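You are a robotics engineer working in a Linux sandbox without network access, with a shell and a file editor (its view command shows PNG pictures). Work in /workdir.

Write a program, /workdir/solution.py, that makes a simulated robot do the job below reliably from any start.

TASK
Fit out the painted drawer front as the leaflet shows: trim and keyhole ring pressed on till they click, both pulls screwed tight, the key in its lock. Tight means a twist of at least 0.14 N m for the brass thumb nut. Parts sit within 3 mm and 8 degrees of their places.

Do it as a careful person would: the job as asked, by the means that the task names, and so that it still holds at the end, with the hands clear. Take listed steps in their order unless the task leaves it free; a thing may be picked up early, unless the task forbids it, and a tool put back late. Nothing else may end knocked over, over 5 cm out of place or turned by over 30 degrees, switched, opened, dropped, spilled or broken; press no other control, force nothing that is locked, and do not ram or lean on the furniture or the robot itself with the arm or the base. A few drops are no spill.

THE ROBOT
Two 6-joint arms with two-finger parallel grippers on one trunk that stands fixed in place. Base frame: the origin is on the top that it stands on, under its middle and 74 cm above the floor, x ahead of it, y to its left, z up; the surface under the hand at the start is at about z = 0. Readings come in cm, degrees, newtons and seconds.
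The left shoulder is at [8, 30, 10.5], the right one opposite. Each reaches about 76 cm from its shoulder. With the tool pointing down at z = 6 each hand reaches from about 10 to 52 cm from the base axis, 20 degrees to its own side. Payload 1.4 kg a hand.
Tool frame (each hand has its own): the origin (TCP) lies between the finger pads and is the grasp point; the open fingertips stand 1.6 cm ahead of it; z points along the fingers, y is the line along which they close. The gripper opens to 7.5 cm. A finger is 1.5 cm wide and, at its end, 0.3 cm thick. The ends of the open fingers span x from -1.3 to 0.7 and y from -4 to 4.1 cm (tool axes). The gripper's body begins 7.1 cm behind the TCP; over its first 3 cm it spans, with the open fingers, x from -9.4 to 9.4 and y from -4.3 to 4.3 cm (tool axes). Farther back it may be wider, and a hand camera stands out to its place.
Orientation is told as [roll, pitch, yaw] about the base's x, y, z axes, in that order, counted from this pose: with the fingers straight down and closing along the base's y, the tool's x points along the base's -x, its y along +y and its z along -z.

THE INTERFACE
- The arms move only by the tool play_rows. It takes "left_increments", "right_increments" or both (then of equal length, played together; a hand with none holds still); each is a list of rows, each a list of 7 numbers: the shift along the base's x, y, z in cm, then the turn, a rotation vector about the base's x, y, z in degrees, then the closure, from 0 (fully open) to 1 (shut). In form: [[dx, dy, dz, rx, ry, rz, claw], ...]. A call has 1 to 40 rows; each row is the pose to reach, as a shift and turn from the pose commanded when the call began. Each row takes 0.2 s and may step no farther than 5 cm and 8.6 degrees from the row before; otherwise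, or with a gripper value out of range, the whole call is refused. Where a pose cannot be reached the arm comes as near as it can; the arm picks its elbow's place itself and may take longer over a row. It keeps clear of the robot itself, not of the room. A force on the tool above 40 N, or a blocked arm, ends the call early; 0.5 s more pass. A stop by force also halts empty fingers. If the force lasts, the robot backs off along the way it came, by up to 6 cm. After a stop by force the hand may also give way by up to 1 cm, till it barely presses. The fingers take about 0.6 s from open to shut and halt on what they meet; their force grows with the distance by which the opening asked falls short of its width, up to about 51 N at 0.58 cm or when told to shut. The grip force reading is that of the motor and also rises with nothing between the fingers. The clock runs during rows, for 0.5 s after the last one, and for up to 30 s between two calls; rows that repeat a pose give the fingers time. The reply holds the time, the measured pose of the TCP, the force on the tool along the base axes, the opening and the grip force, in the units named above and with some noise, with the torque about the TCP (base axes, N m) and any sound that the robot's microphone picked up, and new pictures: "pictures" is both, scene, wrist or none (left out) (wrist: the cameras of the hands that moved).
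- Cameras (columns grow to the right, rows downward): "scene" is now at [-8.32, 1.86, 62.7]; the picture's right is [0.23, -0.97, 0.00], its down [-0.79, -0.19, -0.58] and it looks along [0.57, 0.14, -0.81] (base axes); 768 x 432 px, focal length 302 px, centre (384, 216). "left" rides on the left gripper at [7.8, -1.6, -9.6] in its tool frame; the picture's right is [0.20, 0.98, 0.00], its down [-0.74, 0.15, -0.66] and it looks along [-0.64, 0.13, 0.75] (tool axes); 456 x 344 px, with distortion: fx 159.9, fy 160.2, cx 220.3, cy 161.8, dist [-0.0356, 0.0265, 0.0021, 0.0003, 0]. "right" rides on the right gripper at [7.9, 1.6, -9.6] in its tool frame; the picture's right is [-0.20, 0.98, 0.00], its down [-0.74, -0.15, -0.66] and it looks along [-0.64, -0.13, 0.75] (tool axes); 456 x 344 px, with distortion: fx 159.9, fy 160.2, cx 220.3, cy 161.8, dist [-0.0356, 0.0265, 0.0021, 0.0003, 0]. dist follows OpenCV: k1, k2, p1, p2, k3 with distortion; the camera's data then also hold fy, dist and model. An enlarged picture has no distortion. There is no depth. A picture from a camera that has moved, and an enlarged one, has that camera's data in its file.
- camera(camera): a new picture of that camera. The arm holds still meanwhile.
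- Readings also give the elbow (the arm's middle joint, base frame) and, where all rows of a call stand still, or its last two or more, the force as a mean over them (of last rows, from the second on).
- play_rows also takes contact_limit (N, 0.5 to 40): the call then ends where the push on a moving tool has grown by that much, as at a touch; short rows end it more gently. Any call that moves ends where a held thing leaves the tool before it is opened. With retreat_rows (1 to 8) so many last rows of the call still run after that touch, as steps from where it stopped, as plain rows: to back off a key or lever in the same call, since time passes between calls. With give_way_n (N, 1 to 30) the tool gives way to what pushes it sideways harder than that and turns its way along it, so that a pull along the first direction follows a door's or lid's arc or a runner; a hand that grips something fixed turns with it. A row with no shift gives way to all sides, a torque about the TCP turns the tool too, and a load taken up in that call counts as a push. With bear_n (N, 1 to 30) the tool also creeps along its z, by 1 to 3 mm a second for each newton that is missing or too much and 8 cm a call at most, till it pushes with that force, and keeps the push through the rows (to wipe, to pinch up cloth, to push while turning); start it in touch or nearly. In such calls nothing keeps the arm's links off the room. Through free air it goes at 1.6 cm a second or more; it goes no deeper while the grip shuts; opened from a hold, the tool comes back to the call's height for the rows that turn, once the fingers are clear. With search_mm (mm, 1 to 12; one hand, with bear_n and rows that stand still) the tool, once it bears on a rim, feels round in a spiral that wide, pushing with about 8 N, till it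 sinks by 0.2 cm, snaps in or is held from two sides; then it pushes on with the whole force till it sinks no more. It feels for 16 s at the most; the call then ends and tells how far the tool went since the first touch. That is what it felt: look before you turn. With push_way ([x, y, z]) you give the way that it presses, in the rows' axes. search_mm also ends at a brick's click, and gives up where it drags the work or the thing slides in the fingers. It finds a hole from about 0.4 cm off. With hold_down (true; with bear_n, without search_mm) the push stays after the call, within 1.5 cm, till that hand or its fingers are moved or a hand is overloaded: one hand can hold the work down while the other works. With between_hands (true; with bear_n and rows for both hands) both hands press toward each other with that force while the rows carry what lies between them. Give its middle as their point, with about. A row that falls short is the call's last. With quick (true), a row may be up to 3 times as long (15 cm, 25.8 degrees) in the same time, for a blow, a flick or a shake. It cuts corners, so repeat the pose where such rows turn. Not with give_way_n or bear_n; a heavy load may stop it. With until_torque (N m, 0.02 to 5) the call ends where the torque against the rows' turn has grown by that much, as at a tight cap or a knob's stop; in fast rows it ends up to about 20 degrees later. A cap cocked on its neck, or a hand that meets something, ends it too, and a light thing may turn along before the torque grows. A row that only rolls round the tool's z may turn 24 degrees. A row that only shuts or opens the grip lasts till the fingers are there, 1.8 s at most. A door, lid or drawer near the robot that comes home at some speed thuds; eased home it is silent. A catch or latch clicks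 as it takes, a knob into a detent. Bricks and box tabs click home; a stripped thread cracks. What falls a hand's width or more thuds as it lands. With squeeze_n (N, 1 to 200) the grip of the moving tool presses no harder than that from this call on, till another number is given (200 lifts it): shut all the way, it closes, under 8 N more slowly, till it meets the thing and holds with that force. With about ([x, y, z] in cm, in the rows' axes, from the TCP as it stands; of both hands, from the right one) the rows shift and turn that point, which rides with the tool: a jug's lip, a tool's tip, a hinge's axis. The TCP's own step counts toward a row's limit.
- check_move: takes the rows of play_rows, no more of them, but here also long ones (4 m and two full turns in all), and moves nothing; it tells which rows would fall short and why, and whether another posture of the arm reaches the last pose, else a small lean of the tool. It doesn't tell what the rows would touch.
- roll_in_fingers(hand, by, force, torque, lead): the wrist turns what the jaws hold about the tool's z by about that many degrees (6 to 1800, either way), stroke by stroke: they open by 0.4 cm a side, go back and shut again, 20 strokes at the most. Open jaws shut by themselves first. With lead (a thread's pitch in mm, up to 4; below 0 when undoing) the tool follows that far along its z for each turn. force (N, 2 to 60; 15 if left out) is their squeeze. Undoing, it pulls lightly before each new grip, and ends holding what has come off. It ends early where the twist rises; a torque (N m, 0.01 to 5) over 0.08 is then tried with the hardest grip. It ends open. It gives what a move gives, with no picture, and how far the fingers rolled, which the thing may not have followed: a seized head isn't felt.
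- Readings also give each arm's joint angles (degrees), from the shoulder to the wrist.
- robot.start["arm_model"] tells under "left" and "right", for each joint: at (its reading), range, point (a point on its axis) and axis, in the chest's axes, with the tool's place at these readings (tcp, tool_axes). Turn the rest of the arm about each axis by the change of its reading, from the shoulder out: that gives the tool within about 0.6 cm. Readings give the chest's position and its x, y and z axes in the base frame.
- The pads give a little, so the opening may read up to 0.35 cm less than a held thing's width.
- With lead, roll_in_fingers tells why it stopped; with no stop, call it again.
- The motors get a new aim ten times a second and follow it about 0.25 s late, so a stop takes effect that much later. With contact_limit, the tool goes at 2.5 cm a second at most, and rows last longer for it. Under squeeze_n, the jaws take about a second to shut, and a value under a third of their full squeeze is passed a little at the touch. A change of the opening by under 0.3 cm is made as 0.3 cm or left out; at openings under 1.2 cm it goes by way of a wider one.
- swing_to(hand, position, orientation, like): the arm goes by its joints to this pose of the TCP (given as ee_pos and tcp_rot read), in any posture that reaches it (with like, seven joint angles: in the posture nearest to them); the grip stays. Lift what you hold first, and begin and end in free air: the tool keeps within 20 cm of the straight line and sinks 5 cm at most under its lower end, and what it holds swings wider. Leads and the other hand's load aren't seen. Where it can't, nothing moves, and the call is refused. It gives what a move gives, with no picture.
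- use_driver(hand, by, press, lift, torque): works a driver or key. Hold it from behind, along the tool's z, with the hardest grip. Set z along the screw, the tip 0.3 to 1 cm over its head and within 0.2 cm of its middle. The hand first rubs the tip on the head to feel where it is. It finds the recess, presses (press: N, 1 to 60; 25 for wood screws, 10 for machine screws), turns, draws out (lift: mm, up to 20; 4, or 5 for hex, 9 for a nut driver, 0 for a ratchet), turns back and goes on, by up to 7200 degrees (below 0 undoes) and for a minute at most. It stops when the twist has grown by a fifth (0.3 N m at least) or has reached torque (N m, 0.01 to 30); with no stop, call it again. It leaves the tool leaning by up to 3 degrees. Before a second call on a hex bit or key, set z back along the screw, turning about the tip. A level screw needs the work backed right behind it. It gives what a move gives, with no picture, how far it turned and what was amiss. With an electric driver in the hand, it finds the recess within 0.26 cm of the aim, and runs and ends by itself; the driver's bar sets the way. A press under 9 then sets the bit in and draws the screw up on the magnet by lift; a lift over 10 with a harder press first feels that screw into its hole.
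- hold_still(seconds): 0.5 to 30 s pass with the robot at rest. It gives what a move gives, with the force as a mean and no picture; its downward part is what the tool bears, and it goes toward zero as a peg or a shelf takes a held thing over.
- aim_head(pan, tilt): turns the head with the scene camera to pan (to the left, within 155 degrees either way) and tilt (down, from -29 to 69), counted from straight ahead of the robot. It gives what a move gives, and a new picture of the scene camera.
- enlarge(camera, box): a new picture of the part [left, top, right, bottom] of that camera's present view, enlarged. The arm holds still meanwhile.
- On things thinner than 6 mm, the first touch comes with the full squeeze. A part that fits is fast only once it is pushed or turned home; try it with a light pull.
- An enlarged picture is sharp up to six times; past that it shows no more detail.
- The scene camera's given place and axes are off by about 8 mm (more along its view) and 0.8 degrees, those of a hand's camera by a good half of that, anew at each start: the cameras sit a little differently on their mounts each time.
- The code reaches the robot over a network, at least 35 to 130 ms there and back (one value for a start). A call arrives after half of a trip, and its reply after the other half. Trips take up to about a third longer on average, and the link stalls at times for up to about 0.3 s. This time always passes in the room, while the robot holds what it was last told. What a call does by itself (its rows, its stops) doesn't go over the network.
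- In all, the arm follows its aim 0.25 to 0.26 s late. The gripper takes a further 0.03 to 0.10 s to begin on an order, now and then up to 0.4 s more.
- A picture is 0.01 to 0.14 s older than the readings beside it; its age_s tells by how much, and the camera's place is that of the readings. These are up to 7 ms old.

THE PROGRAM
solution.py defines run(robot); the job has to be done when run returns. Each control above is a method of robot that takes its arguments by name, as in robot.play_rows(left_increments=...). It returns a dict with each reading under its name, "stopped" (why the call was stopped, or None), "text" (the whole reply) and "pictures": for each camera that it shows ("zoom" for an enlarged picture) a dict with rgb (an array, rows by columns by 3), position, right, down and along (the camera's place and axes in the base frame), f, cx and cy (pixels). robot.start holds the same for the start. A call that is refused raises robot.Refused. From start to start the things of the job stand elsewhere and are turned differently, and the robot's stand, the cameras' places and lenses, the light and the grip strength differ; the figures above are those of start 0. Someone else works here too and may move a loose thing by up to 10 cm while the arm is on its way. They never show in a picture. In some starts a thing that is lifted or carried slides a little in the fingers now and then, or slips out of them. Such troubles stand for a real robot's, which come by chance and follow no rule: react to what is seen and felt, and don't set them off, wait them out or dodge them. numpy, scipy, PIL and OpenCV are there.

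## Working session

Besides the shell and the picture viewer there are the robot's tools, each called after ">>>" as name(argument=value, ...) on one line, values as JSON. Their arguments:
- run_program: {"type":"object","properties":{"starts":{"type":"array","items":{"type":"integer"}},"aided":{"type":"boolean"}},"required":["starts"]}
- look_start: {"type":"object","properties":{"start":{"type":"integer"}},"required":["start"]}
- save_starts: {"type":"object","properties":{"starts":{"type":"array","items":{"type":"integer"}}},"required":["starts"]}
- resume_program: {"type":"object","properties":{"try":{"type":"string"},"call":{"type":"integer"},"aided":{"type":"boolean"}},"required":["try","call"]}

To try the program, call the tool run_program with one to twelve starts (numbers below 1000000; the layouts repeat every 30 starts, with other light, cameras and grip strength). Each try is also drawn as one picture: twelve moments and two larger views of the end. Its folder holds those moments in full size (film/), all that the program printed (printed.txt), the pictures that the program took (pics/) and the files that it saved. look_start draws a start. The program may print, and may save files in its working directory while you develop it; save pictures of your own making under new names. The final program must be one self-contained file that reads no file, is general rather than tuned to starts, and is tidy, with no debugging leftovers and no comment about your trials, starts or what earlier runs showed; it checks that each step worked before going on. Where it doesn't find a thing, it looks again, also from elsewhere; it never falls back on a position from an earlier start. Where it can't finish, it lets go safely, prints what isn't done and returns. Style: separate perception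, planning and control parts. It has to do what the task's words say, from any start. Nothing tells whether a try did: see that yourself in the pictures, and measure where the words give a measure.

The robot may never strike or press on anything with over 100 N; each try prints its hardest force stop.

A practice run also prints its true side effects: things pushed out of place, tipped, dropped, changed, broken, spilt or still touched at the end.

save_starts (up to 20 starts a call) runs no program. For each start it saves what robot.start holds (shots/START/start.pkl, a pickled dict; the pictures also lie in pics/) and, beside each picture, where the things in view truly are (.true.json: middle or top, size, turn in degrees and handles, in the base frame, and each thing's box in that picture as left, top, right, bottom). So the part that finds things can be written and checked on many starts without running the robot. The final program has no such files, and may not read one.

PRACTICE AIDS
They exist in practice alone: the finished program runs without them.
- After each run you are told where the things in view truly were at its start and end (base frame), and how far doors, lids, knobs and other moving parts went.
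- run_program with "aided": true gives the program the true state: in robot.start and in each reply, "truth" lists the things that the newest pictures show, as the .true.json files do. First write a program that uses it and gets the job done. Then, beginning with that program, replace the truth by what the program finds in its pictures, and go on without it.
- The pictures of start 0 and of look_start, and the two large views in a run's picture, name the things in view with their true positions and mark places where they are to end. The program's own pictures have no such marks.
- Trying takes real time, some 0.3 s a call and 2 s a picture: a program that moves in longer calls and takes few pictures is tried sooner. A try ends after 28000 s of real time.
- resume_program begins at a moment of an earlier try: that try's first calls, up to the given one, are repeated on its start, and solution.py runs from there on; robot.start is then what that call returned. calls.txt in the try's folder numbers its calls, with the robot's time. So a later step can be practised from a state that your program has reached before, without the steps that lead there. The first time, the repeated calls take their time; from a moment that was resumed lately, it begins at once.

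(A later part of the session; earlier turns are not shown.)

```bash
cd /workdir && ls && wc -l src/*.py && cp -r src src_023 && ls src_023
```

```text
dev
pics
runs
shots
solution.py
src
src_020
src_021
start0
    15 src/p00_head.py
   100 src/p10_geometry.py
    98 src/p20_shapes.py
   163 src/p25_kit.py
   107 src/p27_parts.py
   127 src/p28_bench.py
   318 src/p30_vision.py
   239 src/p35_finding.py
    90 src/p50_kinematics.py
    79 src/p55_errors.py
   311 src/p60_planning.py
   105 src/p65_link.py
   243 src/p70_arm.py
   429 src/p80_hand.py
   182 src/p90_job.py
  2606 total
p00_head.py
p10_geometry.py
p20_shapes.py
p25_kit.py
p27_parts.py
p28_bench.py
p30_vision.py
p35_finding.py
p50_kinematics.py
p55_errors.py
p60_planning.py
p65_link.py
p70_arm.py
p80_hand.py
p90_job.py
```

```bash
cd /workdir && cat src/p80_hand.py
```

```text
# ======================================================================================
# Control: taking, placing and fastening parts, watched by the hand's camera
# ======================================================================================

class Hand:
    """One arm as it looks at parts, takes them and leaves them."""

    def __init__(self, arm, bench, others):
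        self.arm, self.bench, self.others = arm, bench, others
        self.parked = self.calibrated = False
        self.blind_looks = 0      # how many looks in a row haven't made out the kit
        self.held = None          # the part in the fingers
        self.grip = None          # its pose in the tool's frame
        self.first_grip = None    # the same, when it was taken or had last slid
        self.width = None
        self.refuge = None        # where it can be put down again
        self.committed = False    # whether it may be fast on the board, so that it must not be lifted

    def space(self, without=(), caution=0.0):
        return Workspace(self.arm.errors, self.others, self.bench.relief(without), self.bench.clutter, caution)

    def is_kept_from(self, move):
        """Whether the robot's own care would keep the hand from either end of the carry."""
        tools = np.array([move.tool(), move.goal @ move.grasp])
        rooms = self.space().room_to_robot(tools, self.arm.errors.angles_for(tools))
        return any(self.arm.is_kept_from(tool, move.width + 1.4) for tool in tools[rooms < Workspace.AMPLE_ROOM])

    def held_pose(self):
        return self.arm.pose() @ self.grip

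    def tool_for(self, pose, height=0.0):
        """Where the tool is when the part that it holds is that high above the pose."""
        return raised(pose, height) @ inverse(self.grip)

    # ---- moving about

    def travel(self, angles):
        if np.isnan(angles).any():
            raise Setback("a place is out of reach")
        load = both_fingers(max(self.arm.opening, self.arm.gap()))
        if self.held:
            load = np.vstack([load, apply(self.grip, self.held.kind.shape.skin)])
        self.parked = False
        self.arm.swing(self.space().route(self.arm.angles(), angles, load))

    def hover(self, tool, height=0.0):
        self.travel(self.space().lifted(self.arm.errors.angles_for(tool), tool[2, 3] + height))

    def park(self):
        if not self.parked:
            self.travel(PARKED)
            self.parked = True

    # ---- looking

    def look(self, points=None):
        """Takes a wide picture and a close one of the points, and finds the tool's pose by them."""
        views = [self.arm.view()]
        if points is not None:
            distances = np.linalg.norm((points - self.arm.pose()[:3, 3])[:, :2], axis=1)
            views.append(self.arm.view(points[distances < max(7, distances.min() + 3)]))
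        carried = [(self.held.kind.shape, self.held_pose())] if self.held else []
        located = self.arm.locate(views, self.bench.scenery(), [*carried, self.arm.gripper()])
        self.blind_looks = 0 if located else self.blind_looks + 1
        return views

    def calibrate(self):
        """Finds where the camera sits, with the fingers over the bright board."""
        side = np.sign(self.arm.linkage.points[0, 1])
        for x, y in ((3, 14), (3, 6), (0, 18)):
            self.arm.opening = OPEN_GAP
            self.hover(self.space().vantage(np.array([(x, side * y, 0)]), (0, 0, 9), (0, 20, -20))[1])
            self.calibrated = self.arm.calibrate(self.bench.scenery()) or self.calibrated
            self.look()
            if self.calibrated and not self.blind_looks:
                return
        raise Setback(f"the {self.arm.side} hand's camera doesn't make out the fingers and the board")

    def search(self, doubted=()):
        survey(self.bench, self.arm.detailed_view(), [self.arm.gripper()], doubted)

    def measure(self, part):
        """The part as a close picture shows it, and that picture."""
        view = self.look(part.outline())[-1]
        finder = Finder(view, self.bench.scenery([part]), self.bench.relief([part]), [self.arm.gripper()])
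        seen = finder.refitted(part)
        seen.pose = nearest_turn(seen.pose, part.kind.symmetry, part.pose)
        return seen, view

    def examine(self, part):
        """The loose part as it looks from close by; if it isn't as expected, it is sought round about."""
        seen, view = self.measure(part)
        too_long = part.kind.shape.radius > 10
        if seen.is_sure() or seen.quality > 0.55 and (too_long or self.bench.seats_under(seen)):
            part.pose, part.quality = seen.pose, seen.quality
            return part
        known, found = list(self.bench.parts), []
        if not too_long:
            survey(self.bench, view, [self.arm.gripper()], [part])
            found = [other for other in self.bench.loose(part.kind) if other not in known]
            if all(other.quality < 0.5 for other in found):
                self.search(found)
                found = [other for other in self.bench.loose(part.kind) if other not in known]
        best = max(found, key=lambda other: other.quality, default=part)
        if not found or best.quality < 0.5 - 0.07 * self.bench.doubts(best):
            self.bench.refute(best)
            raise Setback(f"the {part.kind.name} isn't where it was seen")
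        return best

    def watch(self, goal=None):
        """Measures anew where the tool is and how the part sits in it; tells whether the pictures show that clearly."""
        if not self.grips():
            raise Setback(f"the {self.held.kind.name} has left the fingers")
        shape = self.held.kind.shape
        views = self.look(np.vstack([apply(pose, shape.skin) for pose in (self.held_pose(), goal) if pose is not None]))
        best = steady = self.fit_grip(views, self.first_grip, 0.3, 1)
        for looseness, tries, needless in ((1, 5, 0.8), (2.5, 10, 0.45)):
            slid = self.fit_grip(views, self.grip, looseness, tries) if best.match < needless else best
            best = slid if slid.outdoes(best) else best
        if best.match > 0.45:
            self.grip = inverse(self.arm.pose()) @ best.pose
            self.first_grip = self.first_grip if best is steady else self.grip
        return best.match > 0.45

    def fit_grip(self, views, grip, looseness, tries):
        tool = self.arm.pose()
        slides = spread(np.array([0.3, 0.1, 0.3]), np.array([1.5, 5, 1.5]), tool[:3, :3], tool[:3, :3] @ (PAD - grip[:3, 3]))
        width = (0.15 + 0.35 * looseness) * views[-1].scale(apply(tool, PAD))
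        return fit_shape(views, self.held.kind.shape, tool @ grip, looseness ** 2 * slides, width,
                         [(self.bench.scenery(), np.eye(4))], [self.arm.gripper()], enough=0.75, tries=tries)

    # ---- taking and leaving

    def grips(self):
        return max(0.6 * self.width, self.width - 0.42) < self.arm.gap() < self.width + 0.25

    def take(self, part, move):
        arm = self.arm
        part.pose, arm.opening = move.source, move.width + part.kind.play
        arm.glide(raised(move.tool(), 1.8))
        seen, _ = self.measure(part)
        if seen.quality < (SURE_QUALITY if self.blind_looks else LEAST_QUALITY):
            raise Setback(f"the {part.kind.name} has moved")
        if seen.quality > 0.8 * part.quality:
            part.pose = move.source = seen.pose
        if np.linalg.norm(arm.step_to(move.tool())[:2]) > 0.3:
            arm.glide(raised(move.tool(), 1.8))
        self.width = move.width
        if not arm.close_round(move.tool()) or not self.grips():
            self.bench.refute(part)
            raise Setback(f"the fingers have missed the {part.kind.name}")
        self.bench.forget(part)
        self.held, self.committed, arm.link.clicked = part, False, False
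        self.refuge = shifted(part.pose, BESIDE_HOLDER * in_holder(part.kind, part.pose))
        self.grip = self.first_grip = pinched(inverse(arm.pose()) @ part.pose, move.grasp)
        arm.rise(3.5)
        self.watch()

    def drag(self, part, move):
        self.arm.opening = 0
        self.arm.glide(raised(move.tool(), 1.8))
        self.look(part.outline())
        self.arm.glide(raised(move.tool(), 0.3), 0.3, 0.15)
        self.arm.press(7)
        self.arm.follow(np.linspace(move.tool(), move.goal @ move.grasp, 20))
        self.arm.relieve()
        self.arm.rise(3.5)
        part.pose = move.goal

    def let_go(self, pose):
        """Opens the fingers; the part is then taken to lie loose in this pose."""
        self.arm.relieve()
        self.arm.set_gap(self.width + LEAVING_PLAY)
        self.held.pose, self.held.quality = pose, 1.0
        self.bench.parts.append(self.held)
        self.held = None

    def put_down(self, goal):
        self.hover(self.tool_for(goal), 3)
        self.watch(goal)
        self.arm.glide(self.tool_for(goal, 0.5), 0.3, 0.2)
        self.arm.shift(self.arm.step_to(self.tool_for(goal)), 0.1)
        self.let_go(toppled(self.held.kind, goal))
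        self.arm.rise(3.5)

    def back_off(self):
        """Frees the hand after a setback. What it holds goes back where it came from, unless it may be fast on the board."""
        self.arm.relieve()
        refuge, self.refuge = self.refuge, None
        gripping = self.held and self.arm.gap() > 0.4 * self.width
        if gripping and refuge is not None and not self.committed:
            self.arm.rise(2.5)
            self.width = self.arm.gap()
            self.put_down(refuge)
            return
        if self.held and (gripping or self.committed):
            self.let_go(self.held_pose())
        else:
            self.held = None
            self.arm.set_gap(min(self.arm.gap() + 1, OPEN_GAP))
        self.arm.rise(np.clip(9 - self.arm.pose()[2, 3], 0, 4))


class Fitter:
    """Puts a part on its pegs, studs or barrel, presses it home if it needs that, and checks that it sits there."""
    FIRST_PRESS = {"click": 31, "insert": 22, "lay": 0}
    LATER_PRESS = 34
    AIMS = np.vstack([np.zeros((2, 3)), at_height(circle(0.15, count=5), 0)[[0, 2, 4, 1, 3]]])

    def __init__(self, hand, part, move):
        self.hand, self.arm, self.part, self.kind = hand, hand.arm, part, part.kind
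        self.move, self.goal = move, move.goal

    def offsets(self):
        return self.kind.hole_offsets(self.hand.held_pose(), self.goal)

    def align(self, aim=np.zeros(3)):
        """Holds the part's holes just above their pegs, studs or barrel, or that far aside."""
        for tolerance in (0.07, 0.07, 0.08, 0.09, 0.1, 0.12, 0.14, 0.2):
            self.arm.alight(self.hand.tool_for(shifted(self.goal, aim), self.kind.entry + 0.35))
            clear = self.hand.watch(self.goal) or tolerance > 0.1
            if clear and not self.hand.blind_looks and np.linalg.norm((self.offsets() - aim)[:, :2], axis=1).max() < tolerance:
                return
        raise Setback(f"the {self.kind.name} can't be lined up with its place")

    def sink(self, depth):
        """Lowers the part straight down, to that depth below where it first meets its pegs, studs or barrel."""
        self.hand.committed = True
        self.arm.rise(self.kind.entry - depth - self.offsets()[:, 2].mean(), 0.08, free=False)

    def engaged(self):
        if not self.arm.link.clicked:
            self.hand.watch(self.goal)
        return self.arm.link.clicked or self.offsets()[:, 2].max() < self.kind.entry - min(0.6, self.kind.entry / 2)

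    def heed_touch(self):
        """A part that bears on a rim but seems to be above it is farther from the camera than it was thought to be."""
        hand, excess = self.hand, self.offsets()[:, 2].min() - self.kind.entry
        if excess > 0.05:
            ray = hand.held_pose()[:3, 3] - (self.arm.pose() @ self.arm.mount)[:3, 3]
            hand.grip = hand.first_grip = inverse(self.arm.pose()) @ shifted(hand.held_pose(), -excess * ray / ray[2])

    def feel_lightly(self):
        """A key is only rubbed over its lock, as it would tip in the fingers under a firm push."""
        self.sink(0.55)
        if self.arm.rub(lambda: self.offsets()[0, 2] < self.kind.entry - 0.35):
            self.arm.wriggle(0.6)
        return self.engaged()

    def feel_firmly(self):
        self.sink(0.6)
        self.arm.wriggle(0.6)
        if self.engaged():
            return True
        self.arm.feel_for_hole()
        return self.engaged()

    def engage(self):
        """Brings the part's holes onto their pegs, studs or barrel."""
        for aim in self.AIMS:
            self.align(aim)
            if self.feel_lightly() if self.kind.fixing == "insert" else self.feel_firmly():
                return
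            self.heed_touch()
            self.arm.relieve()
            self.hand.committed = False
        raise Setback(f"the {self.kind.name} doesn't go on")

    def put_on(self):
        hand, arm, kind = self.hand, self.arm, self.kind
        hand.hover(hand.tool_for(self.goal), kind.entry + 2)
        hand.watch(self.goal)
        self.engage()
        if kind.fixing != "click":
            arm.rise(min(0, kind.drop - self.offsets()[:, 2].mean() - arm.strain()[2]), 0.1, free=False)
        arm.press(self.FIRST_PRESS[kind.fixing])
        hand.let_go(self.goal)
        arm.rise(3.5)

    def take_over(self):
        """Goes on with a part that has been left on its pegs, studs or barrel."""
        self.part.pose = self.move.source
        self.goal = nearest_turn(self.goal, self.kind.symmetry, self.part.pose)

    def press_again(self):
        """Presses on the part's top with the fingertips or, where that is narrow, takes hold of it to press."""
        arm, width, tool = self.arm, self.move.width, self.part.pose @ self.move.grasp
        if self.kind.fixing == "click":
            arm.opening = 0.58 * width
            arm.glide(raised(tool, self.part.outline()[:, 2].max() + 0.5 - apply(tool, FINGER_SAMPLES)[:, 2].min()), 0.3, 0.12)
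        else:
            arm.glide(raised(tool, 1.8))
            if not arm.close_round(tool):
                raise Setback(f"the fingers have come down on the {self.kind.name}")
        arm.press(self.LATER_PRESS)
        arm.relieve()
        if self.kind.fixing != "click":
            arm.set_gap(width + LEAVING_PLAY)
        arm.rise(3)

    def finish(self):
        for presses_left in (2, 1, 0):
            seen, _ = self.hand.measure(self.part)
            on_seat = seen.quality > LEAST_QUALITY and self.kind.is_on(seen.pose, self.goal)
            if self.arm.link.clicked and (on_seat or not seen.is_sure()):
                return
            if seen.quality > LEAST_QUALITY:
                self.part.pose = seen.pose
            if not on_seat:
                break
            down = self.kind.hole_offsets(seen.pose, self.goal)[:, 2].mean() < 0.25
            if down and (self.kind.fixing != "click" or not presses_left):
                return
            if presses_left:
                self.press_again()
        raise Setback(f"the {self.kind.name} doesn't sit in its place")


class NutTurner(Fitter):
    """Screws a nut onto a stud, stroke by stroke, and tightens it."""
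    RETURN_GAP, SQUEEZE = 3.4, 0.3
    FIRM, TIGHT = 0.08, 0.19

    def __init__(self, hand, part, move):
        super().__init__(hand, part, move)
        self.centre = self.goal[:3, 3]
        self.start, self.span = hand.space().stroke(self.tool_at(NUT.entry), self.centre)
        self.idle = 0.05    # what the joints' friction reads as while the nut runs freely

    def tool_at(self, height, axes=FINGERS_DOWN):
        """The tool round a nut that is that high above its seat, clear of the plate's boss."""
        return make_pose(axes, self.centre + Z_AXIS * (max(height + 0.3, 0.45) + 0.4) - axes @ PAD)

    def tool_round_nut(self):
        return self.tool_at(self.part.pose[2, 3] - self.centre[2], self.start[:3, :3])

    def arc(self, tool, first, last, stride):
        """The tool's poses from one clockwise turn about the stud to another."""
        turns = np.linspace(first, last, int(np.ceil(abs(last - first) / stride)) + 1)[:38]
        return [turned_about(tool, self.centre, -turn) for turn in turns]

    def go_back(self):
        """Opens the fingers and brings them to the start of the stroke."""
        turn = (yaw_of(self.start) - yaw_of(self.arm.pose()) + 40) % 360 - 40
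        self.arm.set_gap(self.RETURN_GAP)
        self.arm.roll(self.arc(self.tool_round_nut(), turn, 0, 24), self.RETURN_GAP, quick=True, free=True)

    def put_on(self):
        """Turns the nut on the stud's end under a light push. One that has taken its thread can't stray aside."""
        hand, arm = self.hand, self.arm
        for _ in range(3):
            tool, span = hand.space().stroke(hand.tool_for(self.goal, NUT.entry), self.centre)
            self.goal = raised(tool @ hand.grip, -NUT.entry)
            hand.hover(tool, 2)
            hand.watch(self.goal)
            self.align()
            self.sink(0.55)
            arm.follow(self.arc(arm.pose(), 0, span, 8))
            self.idle = np.clip(arm.twist(), 0.02, 0.13)
            if not hand.watch(self.goal) or hand.blind_looks or np.linalg.norm(self.offsets()[0, :2]) < 0.35:
                hand.let_go(raised(self.move.seat, NUT.drop))
                self.go_back()
                return
            arm.relieve()
            hand.committed = False
            arm.rise(1.5)
        raise Setback("the thumb nut doesn't take its thread")

    def take_over(self):
        self.arm.opening = self.RETURN_GAP
        self.hand.hover(self.tool_round_nut(), 3)
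        self.height()
        self.arm.glide(raised(self.tool_round_nut(), 1.8))
        if not self.arm.descend(self.tool_round_nut()):
            raise Setback("the fingers have come down on the thumb nut")

    def height(self):
        """How high the nut still stands above its seat."""
        views = self.hand.look(self.part.outline())
        fit = fit_shape(views, NUT.shape, self.part.pose, spread(np.array([0.03, 0.03, 0.2]), 0.3), 14,
                        [(self.hand.bench.scenery([self.part]), np.eye(4))], [self.arm.gripper()], enough=0.6, tries=4)
        if fit.match < 0.35 or self.hand.blind_looks > 1:
            raise Setback("the thumb nut isn't seen on its stud")
        height = fit.pose[2, 3] - self.centre[2]
        self.part.pose = raised(self.move.seat, height)
        return height

    def run_down(self):
        """Makes quick strokes with a light grip until the nut is nearly down or sinks no more."""
        heights = [self.height()]
        while np.mean(heights[-2:]) > 0.14 and (len(heights) < 4 or heights[-4] - heights[-1] > 0.05):
            self.arm.roll(self.arc(self.tool_round_nut(), 0, self.span, 18), self.move.width - self.SQUEEZE, quick=True)
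            self.go_back()
            heights.append(self.height())

    def tighten(self):
        """Makes a stroke with the full grip and a light push, a little at a time; tells whether the nut has become tight."""
        tool = self.tool_round_nut()
        self.arm.roll([tool], self.RETURN_GAP, free=True)
        self.arm.set_gap(0)
        self.arm.rise(-0.3, free=False)
        turn, twists = 0, [0]
        while turn < self.span and sum(twist > self.FIRM for twist in twists) < 10:
            stride = min(8 if twists[-1] > self.FIRM else 16, self.span - turn)
            self.arm.follow(self.arc(tool, turn, turn + stride, 8))
            turn += stride
            twists.append(self.arm.twist() - self.idle)
            if min(twists[-2:]) > self.TIGHT or twists[-1] > self.TIGHT + 0.08:
                return True
        return False

    def finish(self):
        self.run_down()
        strokes_when_down = 0
        for _ in range(24):
            if self.tighten():
                break
            self.go_back()
            strokes_when_down += self.height() < 0.06
            if strokes_when_down * self.span > 900:
                print("A thumb nut slips in the fingers before it is felt to be tight.")
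                break
        self.arm.relieve()
        self.arm.set_gap(self.RETURN_GAP)
        self.arm.rise(3.5)
        if self.height() > 0.15:
            raise Setback("the thumb nut has stuck on its way down")
```

```bash
cd /workdir && cat src/p70_arm.py src/p90_job.py
```

```text
class Arm:
    """One arm with its gripper and camera. Poses and steps are given in the kit frame."""
    ROW_SHIFT, ROW_TURN, ROW_JOINTS = 3.0, 7.0, 5.0
    STIFFNESS = 7.0
    DEAD_BAND = 0.7    # friction alone keeps the tool no farther from its command

    def __init__(self, link, side):
        self.link, self.side = link, side
        chest = make_pose(np.transpose(link.start["chest axes"]), link.start["chest position"])
        self.linkage = Linkage(link.start["arm_model"][side], link.base @ chest)
        self.errors = ArmErrors(self.linkage, self.angles())
        self.reading = self.read_pose(link.start)
        picture = link.start["pictures"][side]
        self.lens = view_of(picture, np.eye(4))
        self.mount = self.given_mount = inverse(self.reading) @ link.base @ camera_pose(picture)
        self.opening = min(self.gap(), OPEN_GAP)
        self.aim = self.reading[:3, 3]    # where the tool would be read if it touched nothing

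    def read(self, name):
        return self.link.readings[f"{self.side}_{name}"]

    def read_pose(self, readings):
        axes = Rotation.from_euler("xyz", readings[f"{self.side}_tcp_rot"], degrees=True).as_matrix() @ FINGERS_DOWN
        return self.link.base @ make_pose(axes, readings[f"{self.side}_ee_pos"])

    def angles(self):
        return np.array(self.read("joint angles"))[JOINTS]

    def gap(self):
        return self.read("finger_gap")

    def push(self):
        """The force with which the tool bears down."""
        return self.read("contact_force")[2]

    def twist(self):
        """The torque with which the tool is kept from turning clockwise."""
        return self.read("moment")[2]

    def strain(self):
        """How far the command lies beyond what the tool touches."""
        return self.aim - self.reading[:3, 3]

    def pose(self):
        """Where the tool is believed to be."""
        return self.errors.correction(self.angles()) @ self.reading

    def rows(self, steps, openings):
        to_base = self.link.base[:3, :3]
        return {f"{self.side}_increments": [
            np.r_[step[:3] @ to_base, step[3:] @ to_base, np.clip(1 - opening / OPEN_GAP, 0, 1)].tolist()
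            for step, opening in zip(steps, openings)]}

    def is_kept_from(self, pose, opening):
        """Whether the robot wouldn't let the tool into this pose, so as to keep clear of itself."""
        first, *others = map(self.linkage.pose, np.linspace(self.angles(), self.errors.angles_for(pose), 10))
        reply = self.link.call("check_move", **self.rows([step_between(first, other) for other in others], [opening] * 9))
        return bool(re.search(r"9 \(.*would meet", reply["text"]))

    def play(self, steps, openings=None, free=False, **options):
        """Plays steps from the commanded pose as rows, which may end free of any touch; tells why they were stopped."""
        openings = [self.opening] * len(steps) if openings is None else openings
        reply = self.link.call("play_rows", **self.rows(steps, openings), **options)
        self.reading, self.opening = self.read_pose(reply), openings[-1]
        self.errors.follow(self.angles())
        self.aim = self.reading[:3, 3] if free or reply["stopped"] else self.aim + steps[-1][:3]
        return reply["stopped"]

    def move(self, steps, openings=None, **options):
        stopped = self.play(steps, openings, **options)
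        if stopped:
            raise Setback(stopped)

    def line(self, step, pace):
        """The rows that make up a straight step."""
        share = max(np.linalg.norm(step[:3]) / self.ROW_SHIFT, np.linalg.norm(step[3:]) / self.ROW_TURN) / pace
        count = int(np.clip(np.ceil(share), 1, 32))
        return [step * (row + 1) / count for row in range(count)]

    def shift(self, step, pace, free=False):
        self.move(self.line(step, pace), free=free)

    def rise(self, height, pace=0.4, free=True):
        self.shift(height * UPWARD, pace, free)

    def step_to(self, pose):
        return step_between(self.reading, self.errors.reading_for(pose))

    def glide(self, pose, pace=0.4, tolerance=np.inf):
        """Moves through free air along a straight line, and makes up for what the arm then lacks."""
        for _ in range(3):
            self.shift(self.step_to(pose), pace, free=True)
            if np.linalg.norm(self.step_to(pose)[:3]) < tolerance:
                break

    def alight(self, pose):
        """Comes down on the pose from above, so that the joints' friction always holds the arm back alike."""
        step = self.step_to(pose)
        self.move(self.line(step + 0.9 * UPWARD, 0.3) + [step + height * UPWARD for height in (0.9, 0.6, 0.3, 0)], free=True)
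        if self.held_up(pose):
            self.relieve()

    def held_up(self, pose):
        """Tells whether something keeps the tool above the pose to which it has just been sent, and notes the strain."""
        lack = self.step_to(pose)[:3]
        if lack[2] < -self.DEAD_BAND:
            self.aim = self.reading[:3, 3] + lack
        return lack[2] < -self.DEAD_BAND

    def descend(self, pose):
        """Brings the open fingers down round a thing, feeling their way past an edge; tells whether they get there."""
        self.shift(self.step_to(pose), 0.2, free=True)
        if self.held_up(pose):
            self.wriggle(0.1)
        elif np.linalg.norm(self.step_to(pose)[:3]) > 0.15:
            self.shift(self.step_to(pose), 0.2, free=True)
        return not self.held_up(pose)

    def close_round(self, pose):
        """Brings the open fingers down round a thing and, if they get there, shuts them; tells whether they did."""
        arrived = self.descend(pose)
        if arrived:
            self.set_gap(0)
        return arrived

    def swing(self, waypoints):
        """Moves through free air by the joints, through the given sets of angles."""
        poses = [self.linkage.pose(self.angles())]
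        for start, end in zip([self.angles(), *waypoints], waypoints):
            for count in itertools.count(int(np.ceil(np.abs(end - start).max() / self.ROW_JOINTS))):
                leg = [self.linkage.pose(angles) for angles in np.linspace(start, end, count + 1)]
                steps = np.reshape([step_between(a, b) for a, b in zip(leg, leg[1:])], (-1, 2, 3))
                if np.all(np.linalg.norm(steps, axis=2) <= [self.ROW_SHIFT, self.ROW_TURN]):
                    break
            poses += leg[1:]
        for first in range(0, len(poses) - 1, 40):
            self.move([step_between(poses[first], pose) for pose in poses[first + 1:first + 41]], free=True)

    def roll(self, poses, opening, **options):
        """Goes to the first pose, sets the fingers there and turns through the others."""
        steps = [self.step_to(pose) for pose in poses]
        self.move([steps[0]] * 2 + steps, [self.opening] + [opening] * (len(steps) + 1), **options)

    def follow(self, poses):
        """Moves the command on as from the first of the poses to the others, wherever the tool has got to."""
        first, *others = map(self.errors.reading_for, poses)
        self.move([step_between(first, reading) for reading in others])

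    def set_gap(self, opening):
        self.play([np.zeros(6)] * 2, [opening] * 2)

    def press(self, force):
        """Bears down harder step by step, up to the force or until something clicks."""
        for _ in range(12):
            lacking, depth = force - self.push(), -self.strain()[2]
            if self.link.clicked or lacking < 1.5 or depth > 7:
                break
            stiffness = max(self.STIFFNESS, self.push() / max(depth, 0.5))
            self.play([-min(lacking, 7) / stiffness * share * UPWARD for share in (0.5, 1)])

    def wriggle(self, depth):
        """Goes down in small circles, so that a snug fit finds its way."""
        shares = np.linspace(0, 1, 13)[1:]
        circles = 0.35 * np.minimum(1, 3 * np.sin(np.pi * shares)) * np.exp(4j * np.pi * shares)
        self.play([np.array([point.real, point.imag, -depth * share, 0, 0, 0]) for point, share in zip(circles, shares)])

    def rub(self, sunk):
        """Moves the command round in a widening spiral until the tool has sunk, then back over the tool; tells whether it sank."""
        spiral = np.linspace(0.25, 0.85, 42) * np.exp(2j * np.pi * np.arange(42) / 9)
        last = np.zeros(6)
        for points in np.split(np.c_[spiral.real, spiral.imag, np.zeros((42, 4))], 14):
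            if sunk():
                break
            self.play(points - last)
            last = points[-1]
        if last.any():
            self.play([-np.r_[self.strain()[:2], np.zeros(4)]])
        return sunk()

    def feel_for_hole(self, force=8):
        """Rubs what is held over a rim until it sinks."""
        self.play([np.zeros(6)] * 4, bear_n=force, search_mm=4, push_way=[0, 0, -1])
        self.aim = self.reading[:3, 3] - Z_AXIS * np.clip(self.push(), 0, 2 * force) / self.STIFFNESS

    def relieve(self):
        """Takes the command back to where the tool is."""
        if np.linalg.norm(self.strain()) > 0.2:
            self.play(self.line(np.r_[-self.strain(), 0, 0, 0], 0.4), free=True)

    def view(self, points=None):
        """A picture of all that the camera sees, or an enlarged one of some points."""
        low, high = np.zeros(2), self.lens.size
        if points is not None:
            first, last = self.lens.window(apply(inverse(self.pose() @ self.mount), points), 12)
            extent = high * max(1 / 6, *((last - first) / high))
            low = np.clip((first + last - extent) / 2, 0, high - extent)
            high = low + extent
        picture = self.link.picture(self.side, low, high)
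        self.reading = self.link.base @ camera_pose(picture) @ inverse(self.given_mount)
        return view_of(picture, self.pose() @ self.mount)

    def detailed_view(self):
        view = self.link.mosaic(self.side, self.lens, np.zeros(2, int), self.lens.size, 2)
        view.pose = self.pose() @ self.mount
        return view

    def gripper(self):
        return gripper_shape(self.gap()), self.pose()

    def sighting(self, views, scenery, in_front, doubt, tries):
        """The fit of the fixed things to the views, for a tool whose believed pose has that doubt."""
        carry = carried_to(-self.pose()[:3, 3])
        width = 2.5 * max(view.focal for view in views) * (np.sqrt(np.trace(doubt[:3, :3])) / 18 + 0.002)
        return fit_shape(views, scenery, np.eye(4), carry @ doubt @ carry.T, width, in_front=in_front, enough=0.72, tries=tries)

    def locate(self, views, scenery, in_front):
        """Corrects the believed pose, and the views' poses, by fitting the fixed things to the views."""
        believed, doubt = self.pose(), self.errors.doubt()
        fit = self.sighting(views, scenery, in_front, doubt, 1)
        if fit.match < (0.72 if np.trace(doubt[:3, :3]) > 0.25 ** 2 else 0.55):
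            wider = self.sighting(views, scenery, in_front, self.errors.doubt(loosened=True), 8)
            if wider.match > max(fit.match + 0.06, 0.5):
                self.errors.loosen()
                fit = wider
        if fit.match < 0.4:
            return False
        back = carried_to(believed[:3, 3])
        self.errors.learn(step_between(believed, inverse(fit.pose) @ believed), back @ fit.covariance @ back.T)
        for view in views:
            view.pose = inverse(fit.pose) @ view.pose
        return True

    def calibrate(self, scenery):
        """Finds where the camera sits by fitting the fingers to a picture of them."""
        fingers = Shape(finger_pieces(self.gap()))
        view = self.view(apply(self.pose(), fingers.points[fingers.points[:, 2] > -2] * 1.2))
        doubt = spread(np.array([0.5, 0.5, 0.8]), 0.4, view.pose[:3, :3], view.pose[:3, 3] - self.pose()[:3, 3])
        fit = fit_shape([view], fingers, self.pose(), doubt, 30, [(scenery, np.eye(4))], enough=1, tries=20)
        if fit.match > 0.5:
            self.mount = inverse(fit.pose) @ view.pose
        return fit.match > 0.5


# ======================================================================================
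# The job
# ======================================================================================

class Job:
    ATTEMPTS = 14
    SEARCH_PLACES = [np.array([x, s * y, SHEET_LEVEL]) for ring in
                     (((17, 41), (2, 42), (-12, 36), (15, 28)), ((21, 12), (0, 12), (-13, 12))) for s in SIGNS for x, y in ring]

    def __init__(self, robot):
        link = Link(robot)
        self.head, self.bench = Head(link), Bench()
        link.base = inverse(self.head.find_kit())
        left, right = Arm(link, "left"), Arm(link, "right")
        mast = (*apply(link.base, [(0, 0, 0), (-3, 0, 60)]), 3.0)
        self.hands = {arm.side: Hand(arm, self.bench, [mast, *other.linkage.limbs(PARKED)])
                      for arm, other in ((left, right), (right, left))}
        self.trouble = np.zeros(3)    # where the last setback happened

    def use(self, side):
        """Parks the other hand, and makes this one ready."""
        for other in self.hands.keys() - {side}:
            self.hands[other].park()
        if not self.hands[side].calibrated:
            self.hands[side].calibrate()
        return self.hands[side]

    # ---- finding parts

    def search_from_above(self):
        bodies = []
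        for hand in self.hands.values():
            hand.park()
            bodies += [(limbs_shape(hand.arm.linkage.limbs(hand.arm.angles())), np.eye(4)), hand.arm.gripper()]
        wide, enlarged = self.head.overview(self.bench.scenery(), bodies)
        self.bench.leaflet = self.bench.leaflet or moved(leaflet_pieces(), find_leaflet(wide))
        known = list(self.bench.parts)
        self.bench.clutter = survey(self.bench, enlarged, bodies).clutter()
        for part in set(self.bench.parts) - set(known):
            part.quality = min(part.quality, SURE_QUALITY - 0.01)

    def search_near(self, place):
        ways = {side: hand.space().vantage(place[None], (0, 0, 12), range(-90, 91, 30)) for side, hand in self.hands.items()}
        side = min(ways, key=lambda side: ways[side][0] + self.hands[side].parked)
        if np.isfinite(ways[side][0]):
            hand = self.use(side)
            hand.arm.opening = OPEN_GAP
            hand.hover(ways[side][1])
            hand.look()
            hand.search()

    def searches(self):
        """Ways to look for a part: with the head, then with a hand, first near where one has gone missing."""
        for _ in range(3):
            yield self.search_from_above
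            for place in sorted(self.SEARCH_PLACES, key=lambda place: np.linalg.norm(place - self.trouble)):
                yield functools.partial(self.search_near, place)
            yield self.bench.expect_key

    def take_stock(self):
        """Looks round once, until all the parts are well seen, so that no hand comes down on one."""
        with setback_noted():
            self.search_from_above()
        for place in [part.middle() for part in self.bench.loose() if part.quality < 0.6] + self.SEARCH_PLACES:
            if not self.bench.knows_all(0.6):
                with setback_noted():
                    self.search_near(place)

    def find(self, kind, searches):
        """The loose part to take next: one that is in the way on the board, else the one that was seen best."""
        while not self.bench.loose(kind):
            search = next(searches, None)
            if search is None:
                raise Unfinished(f"no {kind.name} is to be found")
            search()
        return max(self.bench.loose(kind), key=lambda part: part.quality + within(part.middle(), BOARD_OUTLINE))

    # ---- fitting parts

    def plan(self, part):
        part.pose = self.bench.relief([part]).unsunk(part.kind.shape, part.pose)
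        seats = self.bench.seats_under(part) or self.bench.free_seats(part.kind)
        others = [other.pose for other in self.bench.loose(part.kind) if other is not part]
        tools = {side: hand.arm.pose() for side, hand in self.hands.items()}
        for caution in (0, 1.5, 5, 20):
            spaces = {side: hand.space([part], caution) for side, hand in self.hands.items()}
            planner = MovePlanner(part.kind, seats, spaces)
            move = planner.best(part.pose, others, tools)
            if planner.is_blocked(move):
                move = planner.drag(part.pose) or move
            if np.isfinite(move.cost) and not self.use(move.side).is_kept_from(move):
                return move
        self.bench.refute(part)
        raise Setback(f"the {part.kind.name} can't be taken where it lies")

    def approach(self, part):
        """Brings a hand over the part until a close look bears out the plan; gives the part as seen, and the plan."""
        move = self.plan(part)
        for looks_left in (3, 2, 1, 0):
            hand = self.use(move.side)
            hand.arm.opening = move.width + part.kind.play
            hand.hover(move.tool(), 5)
            if looks_left:
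                part = hand.examine(part)
                before, move = move, self.plan(part)
                if move.resembles(before):
                    break
        return part, move

    def carry(self, part):
        """Takes the part to a seat, or to a stop on its way there; tells whether it is fitted."""
        part, move = self.approach(part)
        hand = self.hands[move.side]
        if not move.width:
            hand.drag(part, move)
            return False
        if move.seat is None:
            hand.take(part, move)
            hand.put_down(move.goal)
            return False
        fitter = (NutTurner if part.kind.fixing == "screw" else Fitter)(hand, part, move)
        if self.bench.seats_under(part):
            fitter.take_over()
        else:
            hand.take(part, move)
            fitter.put_on()
        fitter.finish()
        part.pose, part.seat, hand.arm.link.clicked = fitter.goal, move.seat, False
        return True

    def recover(self):
        """Frees the hands after a setback, and looks there for any part that has gone missing."""
        for hand in self.hands.values():
            if hand.blind_looks > 6:
                raise Unfinished("the drawer front isn't seen where it was")
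            if not hand.parked:
                self.trouble = hand.arm.pose()[:3, 3] * [1, 1, 0]
                hand.back_off()
        if not self.bench.knows_all():
            self.search_near(self.trouble)

    def fit_one(self, kind):
        searches, upset = self.searches(), False
        for _ in range(self.ATTEMPTS):
            with setback_noted():
                was_upset, upset = upset, True
                if was_upset:
                    self.recover()
                if self.carry(self.find(kind, searches)):
                    return
                upset = False
        raise Unfinished(f"a {kind.name} couldn't be fitted")

    def withdraw(self):
        for hand in [*self.hands.values()] * 3:
            with setback_noted():
                if not hand.parked and (hand.held or hand.arm.pose()[2, 3] < 5):
                    hand.back_off()
                hand.park()

    def run(self):
        try:
            self.take_stock()
            for kind in LEAFLET_ORDER:
                while self.bench.free_seats(kind):
                    self.fit_one(kind)
            print("The drawer front is fitted out.")
        except Unfinished as reason:
            missing = [f"{len(self.bench.free_seats(kind))} x {kind.name}" for kind in LEAFLET_ORDER if self.bench.free_seats(kind)]
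            print(f"Stopped, as {reason}. Not fitted: {', '.join(missing)}.")
        self.withdraw()


def run(robot):
    try:
        job = Job(robot)
    except Setback as reason:
        print(f"Nothing is fitted, as {reason}.")
    else:
        job.run()
```

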